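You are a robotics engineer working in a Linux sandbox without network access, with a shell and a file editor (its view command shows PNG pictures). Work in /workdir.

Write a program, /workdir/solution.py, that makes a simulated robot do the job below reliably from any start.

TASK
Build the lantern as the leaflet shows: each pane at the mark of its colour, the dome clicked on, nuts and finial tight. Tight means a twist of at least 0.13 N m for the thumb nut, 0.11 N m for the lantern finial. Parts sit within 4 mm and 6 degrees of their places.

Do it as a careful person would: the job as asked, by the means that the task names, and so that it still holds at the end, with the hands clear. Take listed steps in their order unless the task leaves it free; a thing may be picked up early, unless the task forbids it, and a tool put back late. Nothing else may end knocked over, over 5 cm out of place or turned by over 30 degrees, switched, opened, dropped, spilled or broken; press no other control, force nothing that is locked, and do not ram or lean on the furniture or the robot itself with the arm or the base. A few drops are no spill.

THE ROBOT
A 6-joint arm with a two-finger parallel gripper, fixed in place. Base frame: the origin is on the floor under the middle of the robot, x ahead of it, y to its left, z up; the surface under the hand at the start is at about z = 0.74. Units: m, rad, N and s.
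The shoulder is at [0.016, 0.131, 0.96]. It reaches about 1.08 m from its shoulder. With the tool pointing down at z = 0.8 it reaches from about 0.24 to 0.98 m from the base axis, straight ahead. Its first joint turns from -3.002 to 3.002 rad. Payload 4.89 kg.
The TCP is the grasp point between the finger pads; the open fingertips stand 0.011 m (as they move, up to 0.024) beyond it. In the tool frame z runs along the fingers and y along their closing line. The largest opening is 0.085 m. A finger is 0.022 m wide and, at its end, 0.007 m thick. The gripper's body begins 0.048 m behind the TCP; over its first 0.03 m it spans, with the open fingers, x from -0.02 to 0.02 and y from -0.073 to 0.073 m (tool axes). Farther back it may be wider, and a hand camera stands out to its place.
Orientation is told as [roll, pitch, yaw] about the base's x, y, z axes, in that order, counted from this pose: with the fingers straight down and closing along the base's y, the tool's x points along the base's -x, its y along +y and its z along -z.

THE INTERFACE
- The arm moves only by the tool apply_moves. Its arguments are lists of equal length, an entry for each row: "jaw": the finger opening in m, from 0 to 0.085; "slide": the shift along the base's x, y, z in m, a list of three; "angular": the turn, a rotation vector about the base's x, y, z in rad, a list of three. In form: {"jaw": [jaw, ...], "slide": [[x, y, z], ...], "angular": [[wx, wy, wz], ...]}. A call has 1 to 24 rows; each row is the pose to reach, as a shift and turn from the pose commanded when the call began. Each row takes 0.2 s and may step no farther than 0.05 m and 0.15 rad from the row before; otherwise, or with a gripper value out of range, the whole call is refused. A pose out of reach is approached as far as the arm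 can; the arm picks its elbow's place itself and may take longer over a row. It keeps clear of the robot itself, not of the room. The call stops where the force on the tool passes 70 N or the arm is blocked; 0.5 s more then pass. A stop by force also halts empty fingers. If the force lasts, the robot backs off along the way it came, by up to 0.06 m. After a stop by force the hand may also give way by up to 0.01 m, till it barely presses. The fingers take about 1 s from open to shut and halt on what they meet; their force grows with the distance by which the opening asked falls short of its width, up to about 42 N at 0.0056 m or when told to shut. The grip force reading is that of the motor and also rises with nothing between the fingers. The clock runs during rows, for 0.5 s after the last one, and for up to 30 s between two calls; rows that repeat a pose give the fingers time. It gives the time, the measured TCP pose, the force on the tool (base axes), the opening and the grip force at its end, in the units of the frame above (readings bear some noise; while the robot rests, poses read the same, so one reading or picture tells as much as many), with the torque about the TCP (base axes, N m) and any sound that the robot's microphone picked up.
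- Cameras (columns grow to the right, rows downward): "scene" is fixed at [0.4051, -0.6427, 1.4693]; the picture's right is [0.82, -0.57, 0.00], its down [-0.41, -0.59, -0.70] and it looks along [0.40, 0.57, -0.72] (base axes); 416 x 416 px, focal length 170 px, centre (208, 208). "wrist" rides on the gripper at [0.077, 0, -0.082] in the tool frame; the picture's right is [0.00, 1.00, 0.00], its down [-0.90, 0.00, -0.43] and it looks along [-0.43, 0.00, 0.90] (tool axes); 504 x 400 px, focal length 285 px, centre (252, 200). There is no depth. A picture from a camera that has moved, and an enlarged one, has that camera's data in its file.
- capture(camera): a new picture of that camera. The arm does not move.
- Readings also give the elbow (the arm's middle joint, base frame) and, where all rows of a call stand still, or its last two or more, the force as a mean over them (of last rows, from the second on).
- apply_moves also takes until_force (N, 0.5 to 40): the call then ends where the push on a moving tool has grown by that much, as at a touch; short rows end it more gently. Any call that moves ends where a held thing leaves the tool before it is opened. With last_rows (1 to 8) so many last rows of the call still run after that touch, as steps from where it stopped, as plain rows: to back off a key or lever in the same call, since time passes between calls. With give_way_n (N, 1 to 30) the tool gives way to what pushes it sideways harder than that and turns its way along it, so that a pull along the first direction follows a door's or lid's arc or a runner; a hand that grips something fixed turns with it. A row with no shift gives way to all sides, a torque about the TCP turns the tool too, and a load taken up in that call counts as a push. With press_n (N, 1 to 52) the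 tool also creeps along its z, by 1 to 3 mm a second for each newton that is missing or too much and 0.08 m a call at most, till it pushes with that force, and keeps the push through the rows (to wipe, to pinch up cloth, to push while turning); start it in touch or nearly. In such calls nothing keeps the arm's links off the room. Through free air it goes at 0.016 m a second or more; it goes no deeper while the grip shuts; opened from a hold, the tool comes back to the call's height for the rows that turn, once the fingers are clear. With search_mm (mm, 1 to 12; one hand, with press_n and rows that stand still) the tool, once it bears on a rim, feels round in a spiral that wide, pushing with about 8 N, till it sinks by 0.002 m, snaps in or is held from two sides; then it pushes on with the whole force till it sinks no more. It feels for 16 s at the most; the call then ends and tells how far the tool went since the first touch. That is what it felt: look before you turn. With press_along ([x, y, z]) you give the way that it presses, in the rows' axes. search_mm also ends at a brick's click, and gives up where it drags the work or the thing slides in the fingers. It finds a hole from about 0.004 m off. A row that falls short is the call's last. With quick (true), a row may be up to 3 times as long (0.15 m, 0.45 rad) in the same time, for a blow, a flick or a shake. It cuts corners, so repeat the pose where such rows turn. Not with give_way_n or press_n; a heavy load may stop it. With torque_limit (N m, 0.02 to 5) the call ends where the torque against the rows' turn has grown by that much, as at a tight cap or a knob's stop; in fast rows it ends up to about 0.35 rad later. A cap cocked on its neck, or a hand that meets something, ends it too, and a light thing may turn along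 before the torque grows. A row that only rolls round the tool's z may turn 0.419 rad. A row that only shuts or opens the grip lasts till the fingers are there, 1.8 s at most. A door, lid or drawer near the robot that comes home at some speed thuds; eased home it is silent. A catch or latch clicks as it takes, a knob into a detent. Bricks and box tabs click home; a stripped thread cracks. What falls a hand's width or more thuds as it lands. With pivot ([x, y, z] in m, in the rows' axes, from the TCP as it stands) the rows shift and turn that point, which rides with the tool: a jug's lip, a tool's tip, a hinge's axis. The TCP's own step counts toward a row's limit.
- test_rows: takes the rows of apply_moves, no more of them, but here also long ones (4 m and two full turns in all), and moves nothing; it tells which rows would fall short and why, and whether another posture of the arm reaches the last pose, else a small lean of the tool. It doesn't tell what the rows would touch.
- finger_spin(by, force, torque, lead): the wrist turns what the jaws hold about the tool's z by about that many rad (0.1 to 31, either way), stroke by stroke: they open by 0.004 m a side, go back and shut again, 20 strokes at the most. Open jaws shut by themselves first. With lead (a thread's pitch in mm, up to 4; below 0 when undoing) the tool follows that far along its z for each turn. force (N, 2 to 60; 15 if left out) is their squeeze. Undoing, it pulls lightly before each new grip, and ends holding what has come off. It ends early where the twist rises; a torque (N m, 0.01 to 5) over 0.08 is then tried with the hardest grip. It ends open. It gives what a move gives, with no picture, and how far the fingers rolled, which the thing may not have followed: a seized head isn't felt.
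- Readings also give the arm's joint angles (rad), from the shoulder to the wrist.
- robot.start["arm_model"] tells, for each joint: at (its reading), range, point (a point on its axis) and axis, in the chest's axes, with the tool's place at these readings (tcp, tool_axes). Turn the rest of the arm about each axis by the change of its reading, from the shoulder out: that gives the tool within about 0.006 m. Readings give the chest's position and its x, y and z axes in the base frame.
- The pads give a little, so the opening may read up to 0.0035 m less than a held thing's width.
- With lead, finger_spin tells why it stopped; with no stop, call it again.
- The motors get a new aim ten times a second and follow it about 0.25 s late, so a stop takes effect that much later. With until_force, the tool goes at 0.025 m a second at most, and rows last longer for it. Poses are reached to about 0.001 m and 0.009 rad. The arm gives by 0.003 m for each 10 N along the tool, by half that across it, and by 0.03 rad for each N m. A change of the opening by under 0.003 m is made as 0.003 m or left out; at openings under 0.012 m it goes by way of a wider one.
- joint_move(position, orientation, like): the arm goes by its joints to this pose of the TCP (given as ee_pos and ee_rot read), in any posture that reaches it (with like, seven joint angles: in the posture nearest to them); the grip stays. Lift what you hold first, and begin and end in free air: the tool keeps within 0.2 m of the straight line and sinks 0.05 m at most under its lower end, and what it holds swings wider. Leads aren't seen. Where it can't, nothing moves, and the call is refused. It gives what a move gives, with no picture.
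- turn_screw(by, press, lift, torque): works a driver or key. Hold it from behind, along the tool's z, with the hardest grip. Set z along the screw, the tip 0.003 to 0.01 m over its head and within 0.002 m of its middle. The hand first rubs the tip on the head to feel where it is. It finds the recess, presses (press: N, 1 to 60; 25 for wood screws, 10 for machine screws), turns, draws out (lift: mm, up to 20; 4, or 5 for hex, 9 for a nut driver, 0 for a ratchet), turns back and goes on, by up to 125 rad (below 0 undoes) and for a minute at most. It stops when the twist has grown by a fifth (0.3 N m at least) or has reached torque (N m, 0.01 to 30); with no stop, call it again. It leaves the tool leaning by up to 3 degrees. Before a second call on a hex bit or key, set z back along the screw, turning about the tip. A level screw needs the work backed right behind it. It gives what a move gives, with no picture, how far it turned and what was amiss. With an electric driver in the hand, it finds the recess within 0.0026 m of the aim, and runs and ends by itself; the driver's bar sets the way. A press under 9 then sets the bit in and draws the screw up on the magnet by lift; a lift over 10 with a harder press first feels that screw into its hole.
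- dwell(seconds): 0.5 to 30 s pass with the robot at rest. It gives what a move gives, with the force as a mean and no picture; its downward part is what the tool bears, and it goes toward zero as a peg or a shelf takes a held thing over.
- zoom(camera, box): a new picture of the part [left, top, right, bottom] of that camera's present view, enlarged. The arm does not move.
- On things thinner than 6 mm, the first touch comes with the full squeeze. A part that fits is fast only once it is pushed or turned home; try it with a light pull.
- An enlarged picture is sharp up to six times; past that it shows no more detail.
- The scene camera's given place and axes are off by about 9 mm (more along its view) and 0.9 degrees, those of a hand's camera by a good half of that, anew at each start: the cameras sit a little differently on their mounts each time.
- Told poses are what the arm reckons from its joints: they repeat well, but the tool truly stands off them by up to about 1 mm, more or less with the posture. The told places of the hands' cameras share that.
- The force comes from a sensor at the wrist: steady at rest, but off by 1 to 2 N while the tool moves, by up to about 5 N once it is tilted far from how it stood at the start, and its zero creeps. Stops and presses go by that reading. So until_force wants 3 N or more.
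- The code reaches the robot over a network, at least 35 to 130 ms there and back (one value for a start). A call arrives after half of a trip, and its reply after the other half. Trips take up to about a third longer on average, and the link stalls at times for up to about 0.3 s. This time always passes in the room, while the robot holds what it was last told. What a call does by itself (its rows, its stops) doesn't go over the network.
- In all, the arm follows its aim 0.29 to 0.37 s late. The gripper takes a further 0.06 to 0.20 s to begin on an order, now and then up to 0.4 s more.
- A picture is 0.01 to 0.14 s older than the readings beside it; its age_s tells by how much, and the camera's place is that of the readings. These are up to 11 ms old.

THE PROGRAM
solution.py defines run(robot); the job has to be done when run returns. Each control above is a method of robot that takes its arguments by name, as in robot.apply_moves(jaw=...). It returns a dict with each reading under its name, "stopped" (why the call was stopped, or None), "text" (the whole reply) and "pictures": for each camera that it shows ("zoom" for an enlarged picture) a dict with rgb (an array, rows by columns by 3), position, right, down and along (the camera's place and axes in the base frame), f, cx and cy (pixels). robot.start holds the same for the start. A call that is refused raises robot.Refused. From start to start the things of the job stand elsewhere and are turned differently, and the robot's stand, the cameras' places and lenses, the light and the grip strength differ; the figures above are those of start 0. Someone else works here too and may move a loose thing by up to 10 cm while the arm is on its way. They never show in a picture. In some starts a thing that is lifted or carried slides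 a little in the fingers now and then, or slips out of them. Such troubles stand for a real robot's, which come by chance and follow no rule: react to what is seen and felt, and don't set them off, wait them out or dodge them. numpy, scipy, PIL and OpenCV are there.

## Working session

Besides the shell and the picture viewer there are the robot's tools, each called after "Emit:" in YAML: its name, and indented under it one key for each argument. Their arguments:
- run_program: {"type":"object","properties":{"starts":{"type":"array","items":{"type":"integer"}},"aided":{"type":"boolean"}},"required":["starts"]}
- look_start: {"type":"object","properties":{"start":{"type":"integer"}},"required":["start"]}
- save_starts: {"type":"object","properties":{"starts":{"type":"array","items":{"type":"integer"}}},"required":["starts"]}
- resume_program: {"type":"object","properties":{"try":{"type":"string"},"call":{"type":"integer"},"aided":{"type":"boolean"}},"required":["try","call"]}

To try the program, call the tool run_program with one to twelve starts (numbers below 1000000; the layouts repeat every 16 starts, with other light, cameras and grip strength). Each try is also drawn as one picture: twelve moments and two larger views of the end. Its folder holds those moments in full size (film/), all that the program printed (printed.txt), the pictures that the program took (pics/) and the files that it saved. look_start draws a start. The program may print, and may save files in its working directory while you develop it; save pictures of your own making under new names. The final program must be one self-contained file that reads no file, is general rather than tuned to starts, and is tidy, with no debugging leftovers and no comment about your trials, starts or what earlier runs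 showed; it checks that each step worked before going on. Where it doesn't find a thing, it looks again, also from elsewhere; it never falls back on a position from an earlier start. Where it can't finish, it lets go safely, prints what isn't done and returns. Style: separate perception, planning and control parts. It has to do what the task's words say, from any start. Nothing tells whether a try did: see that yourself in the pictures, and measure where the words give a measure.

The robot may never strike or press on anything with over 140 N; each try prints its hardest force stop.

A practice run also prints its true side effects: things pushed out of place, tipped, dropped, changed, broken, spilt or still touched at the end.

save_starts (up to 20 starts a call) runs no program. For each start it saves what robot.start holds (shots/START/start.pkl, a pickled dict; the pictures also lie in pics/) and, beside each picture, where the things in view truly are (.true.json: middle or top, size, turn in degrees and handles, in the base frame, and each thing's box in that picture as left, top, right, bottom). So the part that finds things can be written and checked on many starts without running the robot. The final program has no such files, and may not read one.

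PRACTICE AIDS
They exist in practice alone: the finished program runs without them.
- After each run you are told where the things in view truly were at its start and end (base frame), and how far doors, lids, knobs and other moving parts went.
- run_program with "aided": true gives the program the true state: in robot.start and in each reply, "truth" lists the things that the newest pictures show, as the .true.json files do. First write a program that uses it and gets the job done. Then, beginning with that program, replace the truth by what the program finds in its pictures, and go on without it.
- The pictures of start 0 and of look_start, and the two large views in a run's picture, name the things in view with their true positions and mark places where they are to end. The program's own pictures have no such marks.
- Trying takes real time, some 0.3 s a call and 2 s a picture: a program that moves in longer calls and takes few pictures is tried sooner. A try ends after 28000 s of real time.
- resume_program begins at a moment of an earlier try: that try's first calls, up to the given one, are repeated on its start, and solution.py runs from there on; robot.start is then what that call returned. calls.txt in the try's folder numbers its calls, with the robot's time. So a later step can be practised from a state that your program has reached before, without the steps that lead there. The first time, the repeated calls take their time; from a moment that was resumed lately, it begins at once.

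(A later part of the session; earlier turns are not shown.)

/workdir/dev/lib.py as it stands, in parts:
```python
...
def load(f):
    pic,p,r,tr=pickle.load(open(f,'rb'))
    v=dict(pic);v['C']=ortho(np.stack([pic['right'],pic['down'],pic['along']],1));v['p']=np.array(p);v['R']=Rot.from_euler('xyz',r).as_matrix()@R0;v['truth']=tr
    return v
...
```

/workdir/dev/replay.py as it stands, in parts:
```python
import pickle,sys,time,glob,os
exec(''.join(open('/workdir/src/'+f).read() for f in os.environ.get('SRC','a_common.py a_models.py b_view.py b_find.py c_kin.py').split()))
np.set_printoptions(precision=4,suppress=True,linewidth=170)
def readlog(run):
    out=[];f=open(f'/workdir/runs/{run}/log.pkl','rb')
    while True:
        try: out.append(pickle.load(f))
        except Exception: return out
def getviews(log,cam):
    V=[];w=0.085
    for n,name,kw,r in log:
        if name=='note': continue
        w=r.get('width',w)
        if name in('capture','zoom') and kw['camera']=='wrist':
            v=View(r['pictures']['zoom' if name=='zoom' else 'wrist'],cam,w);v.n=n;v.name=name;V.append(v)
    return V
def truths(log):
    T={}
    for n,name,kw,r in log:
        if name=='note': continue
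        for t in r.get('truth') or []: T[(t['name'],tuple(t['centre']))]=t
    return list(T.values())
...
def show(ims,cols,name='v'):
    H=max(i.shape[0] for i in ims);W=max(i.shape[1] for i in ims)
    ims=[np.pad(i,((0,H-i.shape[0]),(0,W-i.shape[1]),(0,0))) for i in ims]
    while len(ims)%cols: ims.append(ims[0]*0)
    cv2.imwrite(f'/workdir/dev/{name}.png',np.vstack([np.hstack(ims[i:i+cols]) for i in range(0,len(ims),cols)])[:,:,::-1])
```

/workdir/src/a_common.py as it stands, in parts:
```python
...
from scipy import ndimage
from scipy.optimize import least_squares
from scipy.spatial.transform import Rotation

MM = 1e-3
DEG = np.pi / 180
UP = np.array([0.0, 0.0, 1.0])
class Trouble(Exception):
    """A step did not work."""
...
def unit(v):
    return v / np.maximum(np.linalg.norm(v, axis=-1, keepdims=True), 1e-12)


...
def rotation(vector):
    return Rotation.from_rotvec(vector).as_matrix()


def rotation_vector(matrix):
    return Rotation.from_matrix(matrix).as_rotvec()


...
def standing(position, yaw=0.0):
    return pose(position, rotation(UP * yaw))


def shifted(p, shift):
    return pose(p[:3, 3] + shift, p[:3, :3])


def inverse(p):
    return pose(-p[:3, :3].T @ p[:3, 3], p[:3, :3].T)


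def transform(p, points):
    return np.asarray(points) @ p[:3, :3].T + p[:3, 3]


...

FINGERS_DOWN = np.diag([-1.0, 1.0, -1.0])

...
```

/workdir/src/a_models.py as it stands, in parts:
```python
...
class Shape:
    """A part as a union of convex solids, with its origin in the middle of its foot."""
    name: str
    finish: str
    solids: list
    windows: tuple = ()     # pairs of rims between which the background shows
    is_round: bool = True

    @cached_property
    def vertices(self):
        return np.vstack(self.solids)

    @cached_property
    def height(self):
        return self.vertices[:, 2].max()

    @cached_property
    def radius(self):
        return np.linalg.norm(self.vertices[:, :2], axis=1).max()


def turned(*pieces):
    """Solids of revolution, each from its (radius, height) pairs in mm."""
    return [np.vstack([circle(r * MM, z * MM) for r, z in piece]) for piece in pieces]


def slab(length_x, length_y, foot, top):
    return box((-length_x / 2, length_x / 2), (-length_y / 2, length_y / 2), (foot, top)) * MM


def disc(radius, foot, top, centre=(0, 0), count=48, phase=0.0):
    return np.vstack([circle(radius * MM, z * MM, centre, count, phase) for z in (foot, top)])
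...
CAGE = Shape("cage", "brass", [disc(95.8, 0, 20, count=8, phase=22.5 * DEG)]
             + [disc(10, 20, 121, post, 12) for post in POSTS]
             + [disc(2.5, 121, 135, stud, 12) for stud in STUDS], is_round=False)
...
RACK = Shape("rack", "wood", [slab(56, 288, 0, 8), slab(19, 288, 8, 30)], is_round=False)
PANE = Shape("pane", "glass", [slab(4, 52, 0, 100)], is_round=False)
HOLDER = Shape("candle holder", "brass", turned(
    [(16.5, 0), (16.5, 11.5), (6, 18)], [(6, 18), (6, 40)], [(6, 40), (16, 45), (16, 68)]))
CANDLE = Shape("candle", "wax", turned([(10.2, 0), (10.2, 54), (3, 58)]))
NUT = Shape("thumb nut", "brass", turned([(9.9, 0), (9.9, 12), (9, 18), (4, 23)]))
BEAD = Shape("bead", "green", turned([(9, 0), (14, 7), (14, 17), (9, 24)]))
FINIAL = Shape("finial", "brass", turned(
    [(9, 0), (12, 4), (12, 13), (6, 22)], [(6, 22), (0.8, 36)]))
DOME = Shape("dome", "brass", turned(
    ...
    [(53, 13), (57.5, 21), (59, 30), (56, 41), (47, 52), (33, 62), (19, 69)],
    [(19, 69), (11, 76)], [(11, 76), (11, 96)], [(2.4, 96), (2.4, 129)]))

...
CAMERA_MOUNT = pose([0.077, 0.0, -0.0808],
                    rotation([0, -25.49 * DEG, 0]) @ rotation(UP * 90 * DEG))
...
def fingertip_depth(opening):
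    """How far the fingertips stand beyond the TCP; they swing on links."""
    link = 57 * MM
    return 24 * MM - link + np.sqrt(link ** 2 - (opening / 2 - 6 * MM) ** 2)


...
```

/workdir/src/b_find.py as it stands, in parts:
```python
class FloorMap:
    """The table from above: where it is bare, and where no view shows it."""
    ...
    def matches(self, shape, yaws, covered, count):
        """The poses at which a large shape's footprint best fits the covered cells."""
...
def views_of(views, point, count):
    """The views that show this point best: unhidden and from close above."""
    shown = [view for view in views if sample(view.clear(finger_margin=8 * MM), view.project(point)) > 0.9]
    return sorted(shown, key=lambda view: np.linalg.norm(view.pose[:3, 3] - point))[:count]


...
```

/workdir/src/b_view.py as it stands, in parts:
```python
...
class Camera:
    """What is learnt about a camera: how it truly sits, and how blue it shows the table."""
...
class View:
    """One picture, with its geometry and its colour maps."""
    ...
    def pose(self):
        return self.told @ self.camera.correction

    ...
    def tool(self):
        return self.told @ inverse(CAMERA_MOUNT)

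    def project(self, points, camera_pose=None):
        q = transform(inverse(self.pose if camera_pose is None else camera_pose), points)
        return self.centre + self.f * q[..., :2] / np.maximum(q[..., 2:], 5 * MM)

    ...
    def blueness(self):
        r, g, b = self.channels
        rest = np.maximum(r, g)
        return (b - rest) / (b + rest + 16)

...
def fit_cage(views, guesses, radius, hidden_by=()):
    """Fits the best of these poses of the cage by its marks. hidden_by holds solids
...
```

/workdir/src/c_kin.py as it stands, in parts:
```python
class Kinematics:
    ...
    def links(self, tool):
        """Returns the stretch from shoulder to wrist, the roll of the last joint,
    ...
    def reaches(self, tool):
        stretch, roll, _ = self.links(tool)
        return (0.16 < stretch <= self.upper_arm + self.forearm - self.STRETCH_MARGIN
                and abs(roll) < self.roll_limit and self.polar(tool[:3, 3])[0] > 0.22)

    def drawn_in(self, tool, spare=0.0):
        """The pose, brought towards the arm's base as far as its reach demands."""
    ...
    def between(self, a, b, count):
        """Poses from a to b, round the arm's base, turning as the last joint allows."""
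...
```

View /workdir/start0/pics/000_scene.png

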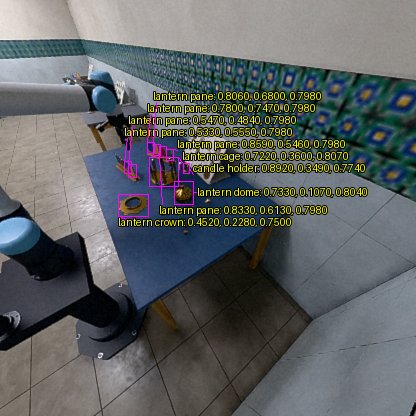

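```bash
cd /workdir/dev; cat > t_show.py <<'E'
from replay import *
run=sys.argv[1];log=readlog(run);cam=Camera();V=getviews(log,cam)
sel=eval(sys.argv[2]);sc=float(sys.argv[3]);cols=int(sys.argv[4])
ims=[]
for v in (V[sel] if isinstance(sel,slice) else [v for v in V if v.n in sel]):
    im=cv2.resize(v.rgb.astype(np.uint8),None,fx=sc,fy=sc,interpolation=cv2.INTER_AREA);cv2.putText(im,str(v.n),(3,12),0,.45,(255,255,255),1);ims.append(im)
show(ims,cols);print(len(V))
E
python3 t_show.py 008_start7 'slice(0,12)' 0.7 4; nproc
```

```text
17
2
```

View /workdir/dev/v.png

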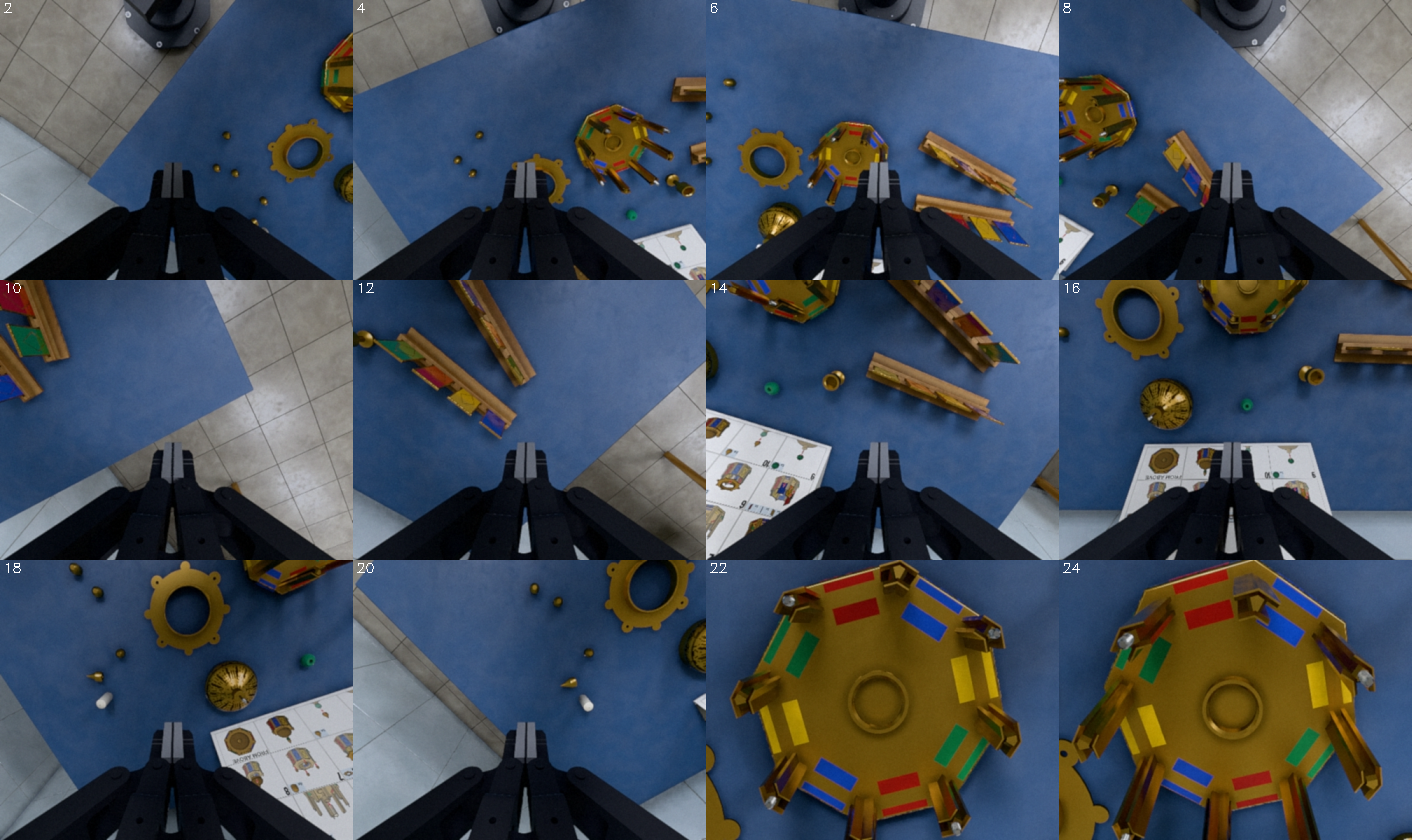

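```bash
cd /workdir/dev; cat > t1.py <<'E'
from replay import *
ims=[]
for run in sys.argv[1:]:
    log=readlog(run);cam=Camera();V=getviews(log,cam);S=[v for v in V if v.name=='capture']
    floor=FloorMap(S,0.74)
    print(run,[t['centre'] for t in truths(log) if 'cage' in t['name']], np.median(np.concatenate([v.blueness[(v.blueness>.08)&(v.blueness<.35)] for v in S])))
    for guess in floor.matches(CAGE, np.arange(0, 45, 15) * DEG, floor.covered, 3):
        turns = [guess @ standing((0, 0, 0), a * DEG) for a in range(0, 180, 5)]
        vs=views_of(S, guess[:3, 3], 1)
        fit = fit_cage(vs, turns, 0.018)
        print('  ',guess[:3,3],vs[0].n,fit.pose[:3,3],fit.share,fit.count)
    im=np.zeros(floor.bare.shape+(3,),np.uint8);im[floor.bare]=(40,70,130);im[floor.covered]=(200,160,40);im[(floor.shown>0)&~floor.bare&~floor.covered]=80
    ims.append(im[400:860,250:800][::-1,::-1].copy())
show([cv2.resize(i,None,fx=.7,fy=.7,interpolation=cv2.INTER_AREA) for i in ims],4)
E
python3 t1.py 008_start{0,2,4,7,9,11,12,15}
```

```text
008_start0 [[0.722, 0.36, 0.807]] 0.1795998
   [0.722 0.356 0.74 ] 12 [0.7204 0.3554 0.74  ] 0.7857142857142857 264
   [0.731 0.401 0.74 ] 10 [0.7421 0.3864 0.74  ] 0.09352517985611511 26
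   [0.767 0.353 0.74 ] 12 [0.7519 0.3598 0.74  ] 0.09803921568627451 30
008_start2 [[0.378, 0.447, 0.807]] 0.16490601
   [0.371 0.452 0.74 ] 6 [0.3696 0.4461 0.74  ] 0.7822222222222223 176
008_start4 [[0.553, 0.26, 0.807]] 0.18404503
   [0.56  0.263 0.74 ] 12 [0.5584 0.263  0.74  ] 0.7922077922077922 122
   [0.563 0.308 0.74 ] 10 [0.5633 0.2949 0.74  ] 0.06666666666666667 13
   [0.605 0.26  0.74 ] 12 [0.589  0.2781 0.74  ] 0.06635071090047394 14
008_start7 [[0.61, 0.025, 0.807]] 0.17940995
   [0.611 0.023 0.74 ] 6 [0.6051 0.0242 0.74  ] 0.37610619469026546 85
   [0.656 0.026 0.74 ] 16 [0.6376 0.007  0.74  ] 0.13541666666666666 26
   [0.608 0.068 0.74 ] 4 [0.6037 0.0448 0.74  ] 0.11724137931034483 34
008_start9 [[0.696, 0.364, 0.807]] 0.17433101
   [0.707 0.362 0.74 ] 12 [0.7015 0.3612 0.74  ] 0.7391304347826086 255
   [0.752 0.359 0.74 ] 12 [0.7306 0.3621 0.74  ] 0.12923076923076923 42
   [0.56  0.107 0.74 ] 4 [0.5629 0.0889 0.74  ] 0.075 15
008_start11 [[0.637, 0.384, 0.807]] 0.16793765
   [0.638 0.386 0.74 ] 10 [0.6344 0.3832 0.74  ] 0.8152173913043478 300
   [0.509 0.161 0.74 ] 4 [0.5052 0.1527 0.74  ] 0.04912280701754386 14
008_start12 [[0.35, 0.558, 0.807]] 0.1614508
   [0.35  0.548 0.74 ] 12 [0.3489 0.5455 0.74  ] 0.8018867924528302 255
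   [0.767 0.662 0.74 ] 12 [0.761 0.668 0.74 ] 0.0 0
008_start15 [[0.761, 0.45, 0.807]] 0.16996852
   [0.773 0.455 0.74 ] 10 [0.7624 0.454  0.74  ] 0.7447698744769874 178
   [0.725 0.458 0.74 ] 10 [0.7342 0.459  0.74  ] 0.136 34
   [0.485 0.341 0.74 ] 4 [0.4852 0.3385 0.74  ] 0.06666666666666667 16
```

View /workdir/dev/v.png

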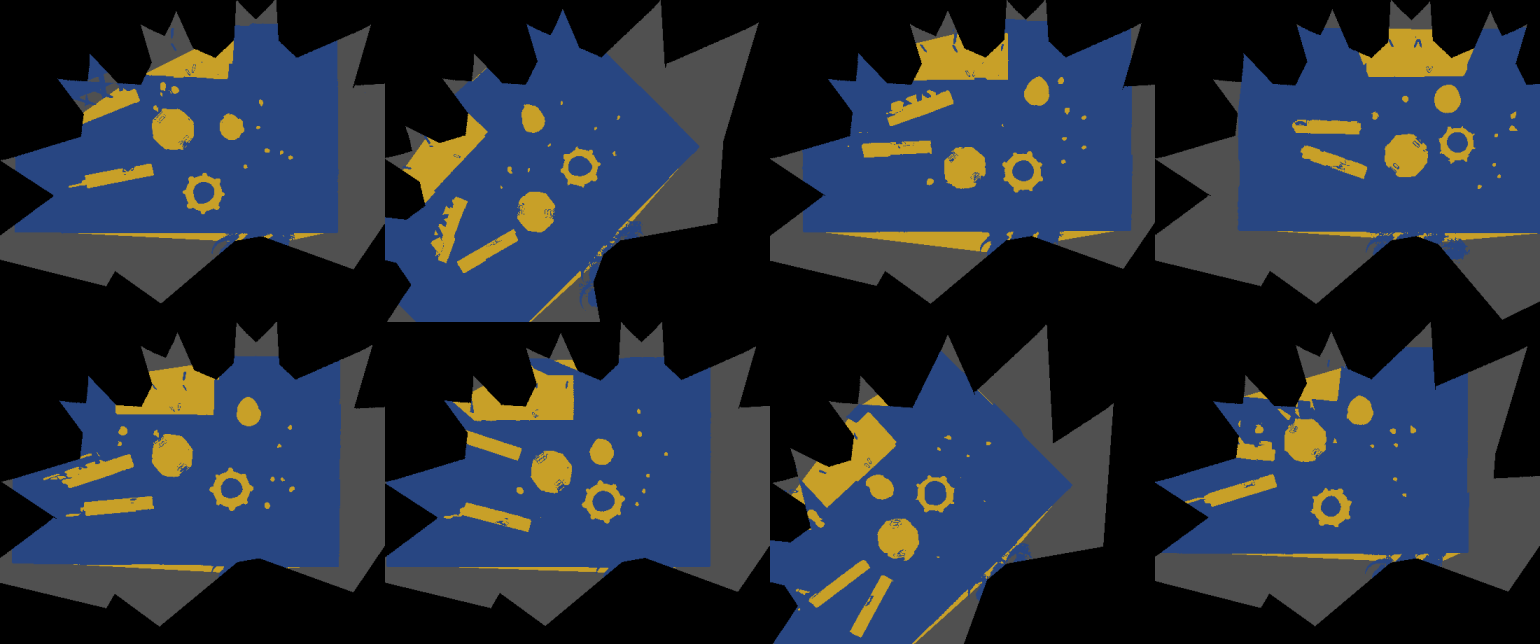

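```bash
cd /workdir/dev; cat > t2.py <<'E'
from replay import *
import json
for s in range(16):
    T=[]
    for f in glob.glob(f'/workdir/shots/{s}/pics/*.true.json'):
        d=json.load(open(f)); T+= d if isinstance(d,list) else d.get('things',d)
    for t in T:
        if 'leaf' in t['name'] or 'instr' in t['name']: print(s,t['name'],t['centre'],t['size'],t.get('turn_deg',t.get('turn')));break
log=readlog('008_start4');print(truths(log)[0]); print(set(t['name'] for t in truths(log)))
for n,name,kw,r in log:
    if name in('capture','zoom'):
        v=View(list(r['pictures'].values())[0],Camera());rr=r if 'ee_pos' in r else last
        ee=pose(rr['ee_pos'],Rotation.from_euler('xyz',rr['ee_rot']).as_matrix()@FINGERS_DOWN)
        print(n,'ee_pos' in r,(v.tool[:3,3]-ee[:3,3])*1000,(inverse(ee)@v.tool)[:3,3]*1000,rotation_vector((inverse(ee)@v.tool)[:3,:3]))
    else: last=r
print(log[1][3]['text'])
E
python3 t2.py
```

```text
{'name': 'lantern cage', 'centre': [0.553, 0.26, 0.807], 'size': [0.177, 0.177, 0.135], 'yaw': -87.0, 'tilt': 0, 'foot_top_z': [0.74, 0.875]}
{'lantern pane', 'lantern crown', 'lantern cage', 'lantern bead', 'lantern dome', 'lantern finial', 'leaflet', 'candle holder', 'short candle', 'thumb nut', 'pane holder'}
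2 False [ 0.5625 -0.4334 -0.0337] [-0.6739 -0.217  -0.065 ] [-0.0001 -0.0001 -0.0016]
4 False [ 0.1832 -0.5932 -0.2286] [-0.1139 -0.6156  0.2138] [-0.0007 -0.0015 -0.0003]
6 False [ 0.4114 -0.4278 -0.1351] [-0.0614 -0.5924  0.1261] [ 0.0012 -0.0014 -0.0014]
8 False [ 0.2845 -0.5397  0.1848] [ 0.3439 -0.5154 -0.1496] [ 0.0002 -0.001  -0.0004]
10 False [ 0.6009 -0.2951 -0.4088] [-0.311  -0.6125  0.3787] [ 0.0013 -0.0001 -0.0008]
12 False [ 0.4276 -0.484  -0.0548] [-0.2393 -0.6016  0.0303] [ 0.0014 -0.0013  0.    ]
14 False [ 0.2339 -0.4543 -0.2161] [-0.2519 -0.4555  0.1921] [-0.0004  0.     -0.0009]
16 False [ 0.5884 -0.2948 -0.1884] [-0.67   -0.0748  0.1187] [-0.0003 -0.002  -0.0002]
18 False [ 0.2009 -0.3135 -0.1652] [-0.1362 -0.3511  0.1553] [-0.0003 -0.0006 -0.0012]
20 False [ 0.1025 -0.6513 -0.0984] [ 0.0698 -0.6573  0.0864] [ 0.0011 -0.0019  0.0004]
22 False [ 0.405  -0.4712 -0.197 ] [ 0.0045 -0.6209  0.1984] [ 0.0008 -0.0013 -0.0004]
24 False [ 0.1723 -0.3982 -0.1507] [ 0.4041 -0.1028  0.1925] [ 0.0014 -0.     -0.0001]
26 False [ 0.0642 -0.3197 -0.1004] [0.1333 0.2866 0.1284] [0.     0.0012 0.0001]
29 False [ 0.2182 -0.34   -0.2835] [-0.1598 -0.3815  0.2694] [-0.0003 -0.0006 -0.0013]
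31 False [ 0.3946 -0.6995 -0.2546] [-0.8081  0.159   0.1775] [ 0.0002  0.0002 -0.0004]
time_s: 2.2
ee_pos: [0.4543, -0.1438, 1.1401]
ee_rot: [0.0, 0.146, -0.346]
ft_force: [-0.1, -0.2, 0.4]
mean force: [-0.58, 0.58, 0.52]
ft_torque: [0.04, -0.03, -0.03]
width: 0.0
gripper_force: 27.0
joint angles: [-0.648, -0.133, 0.0, 1.672, 1.4, 1.614, -0.3]
elbow: [0.0198, 0.0391, 1.3809]
joints allow a turn about the tool's z of: [3.316, -2.618]
chest position: [0.0, -0.0002, 0.9598]
chest axes: [[1.0, 0.0, 0.0], [0.0, 1.0, 0.0], [0.0, 0.0, 1.0]]
```

```bash
cd /workdir/dev; python3 - <<'E'
from replay import *
log=readlog('008_start4');print(log[1][3].keys()); print(log[1][3].get('mean force'))
for s in (0,2,4,7,9,11,12,15):
    print(s,[(t['centre'],t['size'],t['yaw']) for t in truths(readlog(f'008_start{s}')) if t['name']=='leaflet'])
print([ (t['name'],t['centre'],t['size'],t['yaw'],t['tilt']) for t in truths(log) if 'pane' in t['name'] or 'fin' in t['name']])
E
cat > /workdir/src/c_plan.py <<'E'
def spheres(start, end, radius):
    """A row of overlapping spheres between two points, all given in mm."""
    count = 1 + int(np.ceil(np.linalg.norm(np.subtract(end, start)) / (1.3 * radius)))
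    return np.c_[np.linspace(start, end, count), np.full(count, radius)] * MM


class Body:
    """The hand and what it holds, as spheres in the tool frame."""

    def __init__(self, opening, load=None):
        y, tip = opening / 2 / MM, fingertip_depth(opening) / MM
        knuckle = (44 + 0.4 * y, -33 - 0.25 * y)
        finger = np.vstack(
            [spheres((x, y + 3.5, tip - 4), (x, y + 3.5, tip - 38), 4) for x in (-7, 0, 7)]
            + [spheres((x, y + 8, tip - 15), (x, y + 8, tip - 36), 6) for x in (-3, 3)]
            + [spheres((x, y + 12, tip - 44), (x, *knuckle), 11) for x in (-4, 4)]
            + [spheres((x, y + 8, tip - 50), (x, 12, -58), 9) for x in (-11, 11)]
            + [spheres((0, *knuckle), (0, 30, -85), 16)])
        self.spheres = np.vstack([
            finger, finger * [1, -1, 1, 1],
            spheres((0, -20, -74), (0, 20, -74), 26), spheres((0, 0, -110), (0, 0, -230), 44),
            spheres((84, -22, -98), (84, 22, -98), 24), spheres((50, 0, -115), (70, 0, -110), 20)])
        self.load = np.zeros((0, 3)) if load is None else load


class Obstacles:
    """What stands on and around the table, as a cloud of points."""

    FAR = 0.04

    def __init__(self, kinematics, scene, ignore=()):
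        self.kinematics, self.height = kinematics, scene.height
        self.tree = cKDTree(np.vstack([scene.surroundings] + [
            transform(thing.pose, thing.shape.surface) for thing in scene.things
            if thing not in ignore and thing is not scene.held]))

    def distance(self, points, radii=0.0):
        reach = self.FAR + np.max(radii)
        return np.min(self.tree.query(points, distance_upper_bound=reach)[0] - radii, initial=self.FAR)

    def clearance(self, tool, body):
        """The smallest gap, up to FAR, between any obstacle and the arm, hand or load."""
        joints = self.kinematics.links(tool)[2]
        arm = np.vstack([np.linspace(joints[0], joints[1], 7), joints[2:]])
        centres, radii = transform(tool, body.spheres[:, :3]), body.spheres[:, 3]
        above_table = centres[:, 2] - radii - self.height
        fingertips = body.spheres[:, 2] > -20 * MM
        if above_table[fingertips].min() < 0.5 * MM:
            return 0.0
        small = radii < 12 * MM
        return min(self.distance(arm, 0.062), above_table[~fingertips].min(),
                   self.distance(centres[small], radii[small]), self.distance(centres[~small], radii[~small]),
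                   self.distance(transform(tool, body.load)))

    def least(self, poses, body, enough=0.0):
        """The smallest clearance along poses; zero if one is out of reach or not clear enough."""
        if not all(self.kinematics.reaches(p) for p in poses):
            return 0.0
        gap = self.FAR
        for p in poses:
            gap = min(gap, self.clearance(p, body))
            if gap <= enough:
                return 0.0
        return gap

    def hides(self, eye, points):
        """Whether something stands between the eye and any of these points."""
        return any(self.distance(np.linspace(eye, p + 0.012 * unit(eye - p), 60)) < 5 * MM for p in points)


def straight(a, b, step=0.02):
    """Poses on the straight way from a to b."""
    turn = rotation_vector(b[:3, :3] @ a[:3, :3].T)
    shift = b[:3, 3] - a[:3, 3]
    count = 2 + int(max(np.linalg.norm(shift), 0.15 * np.linalg.norm(turn)) / step)
    return [pose(a[:3, 3] + s * shift, rotation(s * turn) @ a[:3, :3]) for s in np.linspace(0, 1, count)]


def route(obstacles, start, goal, body):
    """A clear way from start to goal: up, round the arm's base, and down."""
    kinematics = obstacles.kinematics
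    margin = min(0.02, 0.7 * min(obstacles.clearance(start, body), obstacles.clearance(goal, body)))
    count = 2 * len(straight(start, goal))
    heights = np.arange(max(start[2, 3], goal[2, 3]), obstacles.height + 0.56, 0.03)
    for z in [None, *heights]:
        ends = [p if z is None else kinematics.drawn_in(shifted(p, (z - p[2, 3]) * UP), 5 * MM)
                for p in (start, goal)]
        across = [kinematics.drawn_in(p, MM) for p in kinematics.between(*ends, count)[1:-1]]
        near_ends = (straight(start, ends[0])[1:] + across[:2] + across[-2:]
                     + straight(ends[1], goal)[:-1])
        enough = 0.015 if count > 8 else margin
        if obstacles.least(across[2:-2:2], body, enough) and obstacles.least(near_ends, body, margin):
            return straight(start, ends[0]) + across + straight(ends[1], goal)
    raise Trouble("there is no clear way")
E
```

```text
dict_keys(['stopped', 'text', 'time_s', 'ee_pos', 'ee_rot', 'ft_force', 'mean force', 'ft_torque', 'width', 'gripper_force', 'joint angles', 'elbow', "joints allow a turn about the tool's z of", 'chest position', 'chest axes', 'truth', 'pictures'])
[-0.58, 0.58, 0.52]
0 [([1.046, 0.329, 0.873], [0.42, 0.193, 0.265], -93.0)]
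2 [([0.633, 0.859, 0.873], [0.42, 0.193, 0.265], -43.0)]
4 [([1.021, 0.285, 0.873], [0.42, 0.193, 0.265], -90.0)]
7 []
9 [([0.971, 0.399, 0.873], [0.42, 0.193, 0.265], -90.0)]
11 [([0.956, 0.499, 0.873], [0.42, 0.193, 0.265], -90.0)]
12 [([0.687, 0.773, 0.873], [0.42, 0.193, 0.265], -47.0)]
15 [([1.046, 0.517, 0.873], [0.42, 0.193, 0.265], -96.0)]
[('lantern pane', [0.629, 0.654, 0.798], [0.004, 0.052, 0.1], 3.0, 0), ('lantern pane', [0.632, 0.582, 0.798], [0.004, 0.052, 0.1], 3.0, 0), ('lantern pane', [0.636, 0.51, 0.798], [0.004, 0.052, 0.1], 3.0, 0), ('lantern pane', [0.639, 0.438, 0.798], [0.004, 0.052, 0.1], 3.0, 0), ('lantern pane', [0.767, 0.553, 0.798], [0.004, 0.052, 0.1], 20.0, 0), ('lantern pane', [0.792, 0.485, 0.798], [0.004, 0.052, 0.1], 20.0, 0), ('lantern pane', [0.816, 0.417, 0.798], [0.004, 0.052, 0.1], 20.0, 0), ('lantern pane', [0.841, 0.349, 0.798], [0.004, 0.052, 0.1], 20.0, 0), ('lantern finial', [0.787, -0.171, 0.752], [0.024, 0.024, 0.036], 172.0, 90), ('pane holder', [0.634, 0.546, 0.755], [0.288, 0.056, 0.03], -87.0, 0), ('pane holder', [0.804, 0.451, 0.755], [0.288, 0.056, 0.03], -70.0, 0)]
```

```bash
cd /workdir; python3 - <<'E'
import re
def sub(f,a,b,c=1):
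    s=open('src/'+f).read(); assert a in s,(f,a); open('src/'+f,'w').write(s.replace(a,b,c))
sub('a_common.py','from scipy.optimize import least_squares\n','from scipy.optimize import linear_sum_assignment\nfrom scipy.spatial import ConvexHull, cKDTree\n')
sub('a_common.py','''def inverse(p):''','''def drawn_back(tool, distance):
    return shifted(tool, -distance * tool[:3, 2])


def inverse(p):''')
sub('a_models.py','''        return np.linalg.norm(self.vertices[:, :2], axis=1).max()
''','''        return np.linalg.norm(self.vertices[:, :2], axis=1).max()

    @cached_property
    def surface(self):
        """Points all over the part, some 4 mm apart."""
        points = []
        for solid in self.solids:
            for a, b, c in solid[ConvexHull(solid).simplices]:
                count = 2 + int(max(np.linalg.norm(b - a), np.linalg.norm(c - a)) / (3 * MM))
                u, v = np.mgrid[0:1:count * 1j, 0:1:count * 1j].reshape(2, -1, 1)
                points.append((a + u * (b - a) + v * (c - a))[(u + v <= 1.001)[:, 0]])
        return thinned(np.vstack(points), 4 * MM)
''')
s=open('src/a_common.py').read().rstrip('\n')+'''


def thinned(points, spacing):
    return points[np.unique(np.round(points / spacing).astype(int), axis=0, return_index=True)[1]]


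'''
open('src/a_common.py','w').write(s)
sub('a_models.py','''    is_round: bool = True
''','''    is_round: bool = True
    grip: tuple = None      # width, height of the pads' hold, and how far the tips go past it
''')
sub('a_models.py','''PANE = Shape("pane", "glass", [slab(4, 52, 0, 100)], is_round=False)''','''PANE = Shape("pane", "glass", [slab(4, 52, 0, 100)], is_round=False, grip=(4, 90, 12))''')
sub('a_models.py','''[(6, 40), (16, 45), (16, 68)]))''','''[(6, 40), (16, 45), (16, 68)]),
    grip=(32, 59, 8))''')
sub('a_models.py','''(10.2, 54), (3, 58)]))''','''(10.2, 54), (3, 58)]), grip=(20.4, 44, 10))''')
sub('a_models.py','''(9, 18), (4, 23)]))''','''(9, 18), (4, 23)]), grip=(19.8, 9, 6))''')
sub('a_models.py','''(14, 17), (9, 24)]))''','''(14, 17), (9, 24)]), grip=(28, 12, 7))''')
sub('a_models.py','''[(6, 22), (0.8, 36)]))''','''[(6, 22), (0.8, 36)]), grip=(24, 9, 6))''')
sub('a_models.py','''[(2.4, 96), (2.4, 129)]))''','''[(2.4, 96), (2.4, 129)]), grip=(22, 87, 8))''')
E
cat > /workdir/src/d_hand.py <<'E'
# ======================================================================
# Control
# ======================================================================

class Hand:
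    """Moves the tool, works the fingers and takes pictures with the hand camera."""

    ROWS_PER_CALL = 24

    def __init__(self, robot, camera):
        self.robot, self.camera = robot, camera
        self.jaw = min(robot.start["width"], 0.085)
        self.bias = np.zeros(3)     # between the tool's told place and its camera's
        self.read(robot.start)

    def read(self, reply):
        self.reply, self.width = reply, max(reply["width"], 0.0)
        axes = Rotation.from_euler("xyz", reply["ee_rot"]).as_matrix() @ FINGERS_DOWN
        self.pose = pose(reply["ee_pos"] + self.bias, axes)
        return reply

    @property
    def force(self):
        return np.array(self.reply.get("mean force", self.reply["ft_force"]))

    def call(self, rows, **options):
        """Runs through these poses in one call; returns why it stopped early, or None."""
        reply = self.robot.apply_moves(
            jaw=[float(self.jaw)] * len(rows),
            slide=[(p[:3, 3] - self.pose[:3, 3]).tolist() for p in rows],
            angular=[rotation_vector(p[:3, :3] @ self.pose[:3, :3].T).tolist() for p in rows],
            **options)
        return self.read(reply)["stopped"]

    def run(self, rows, **options):
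        for first in range(0, len(rows), self.ROWS_PER_CALL):
            stopped = self.call(rows[first:first + self.ROWS_PER_CALL], **options)
            if stopped:
                return stopped
        return None

    def follow(self, path, step=0.04):
        """Moves through free air along a path, starting and ending gently."""
        path = [self.pose] + path
        lengths = [max(np.linalg.norm(b[:3, 3] - a[:3, 3]) / step,
                       np.linalg.norm(rotation_vector(b[:3, :3] @ a[:3, :3].T)) / 0.13, 1e-6)
                   for a, b in zip(path, path[1:])]
        marks = np.r_[0, np.cumsum(lengths)]
        paces = np.r_[0.4, np.ones(int(marks[-1])), 0.5, 0.2]
        rows = []
        for at in np.cumsum(paces) / paces.sum() * marks[-1]:
            k = min(np.searchsorted(marks, at), len(lengths)) - 1
            rows.append(blend(path[k], path[k + 1], (at - marks[k]) / lengths[k]))
        stopped = self.run(rows + [path[-1]])
        if stopped or np.linalg.norm(self.pose[:3, 3] - path[-1][:3, 3]) > 8 * MM:
            raise Trouble(f"the arm stopped short ({stopped})")

    def go(self, goal, step=0.04):
        self.follow([goal], step)

    def settle(self, goal):
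        """Goes to a pose close by as exactly as the arm can."""
        self.go(goal, 0.015)
        if np.linalg.norm(self.pose[:3, 3] - goal[:3, 3]) > 0.45 * MM:
            self.call([goal] * 2)

    def feel(self, goal, force=4.0, step=1.5 * MM):
        """Creeps straight to goal; returns whether a touch ended the move."""
        return self.run(straight(self.pose, goal, step)[1:] + [goal], until_force=force) is not None

    def set_jaw(self, opening):
        if abs(opening - self.jaw) > MM:
            self.jaw = opening
            self.call([self.pose] * 2)

    def look(self, points=None):
        """A view by the hand camera, enlarged on these points if any are given."""
        if points is None:
            picture = self.robot.capture(camera="wrist")["pictures"]["wrist"]
        else:
            picture = self.robot.zoom(camera="wrist", box=self.box_around(points))["pictures"]["zoom"]
        view = View(picture, self.camera, self.width)
        self.bias += 0.3 * (view.tool[:3, 3] - self.pose[:3, 3])
        self.pose = view.tool
        return view

    def box_around(self, points):
        lens = View(self.robot.start["pictures"]["wrist"], self.camera)
        pixels = lens.project(points, self.pose @ CAMERA_MOUNT @ self.camera.correction)
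        low, high = np.clip([pixels.min(axis=0) - 8, pixels.max(axis=0) + 8], 0, lens.size)
        size = lens.size * np.clip(max((high - low) / lens.size), 0.2, 1.0)
        corner = np.clip((low + high - size) / 2, 0, lens.size - size)
        return [int(v) for v in np.r_[corner, corner + size]]


E
python3 - <<'E'
def sub(f,a,b,c=1):
    s=open('/workdir/src/'+f).read(); assert a in s,(f,a); open('/workdir/src/'+f,'w').write(s.replace(a,b,c))
s=open('/workdir/src/c_plan.py').read()
a=s.index('def straight(');b=s.index('def route(')
open('/workdir/src/c_plan.py','w').write(s[:a]+s[b:])
sub('a_common.py','FINGERS_DOWN =','''def blend(a, b, share):
    turn = rotation_vector(b[:3, :3] @ a[:3, :3].T)
    return pose(a[:3, 3] + share * (b[:3, 3] - a[:3, 3]), rotation(share * turn) @ a[:3, :3])


def apart(a, b):
    """How far two poses differ, with a turn counted at 0.15 m from its axis."""
    turn = rotation_vector(b[:3, :3] @ a[:3, :3].T)
    return max(np.linalg.norm(b[:3, 3] - a[:3, 3]), 0.15 * np.linalg.norm(turn))


def straight(a, b, step=0.02):
    """Poses on the straight way from a to b."""
    return [blend(a, b, share) for share in np.linspace(0, 1, 2 + int(apart(a, b) / step))]


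FINGERS_DOWN =''')
E
```

```text
(no output)
```

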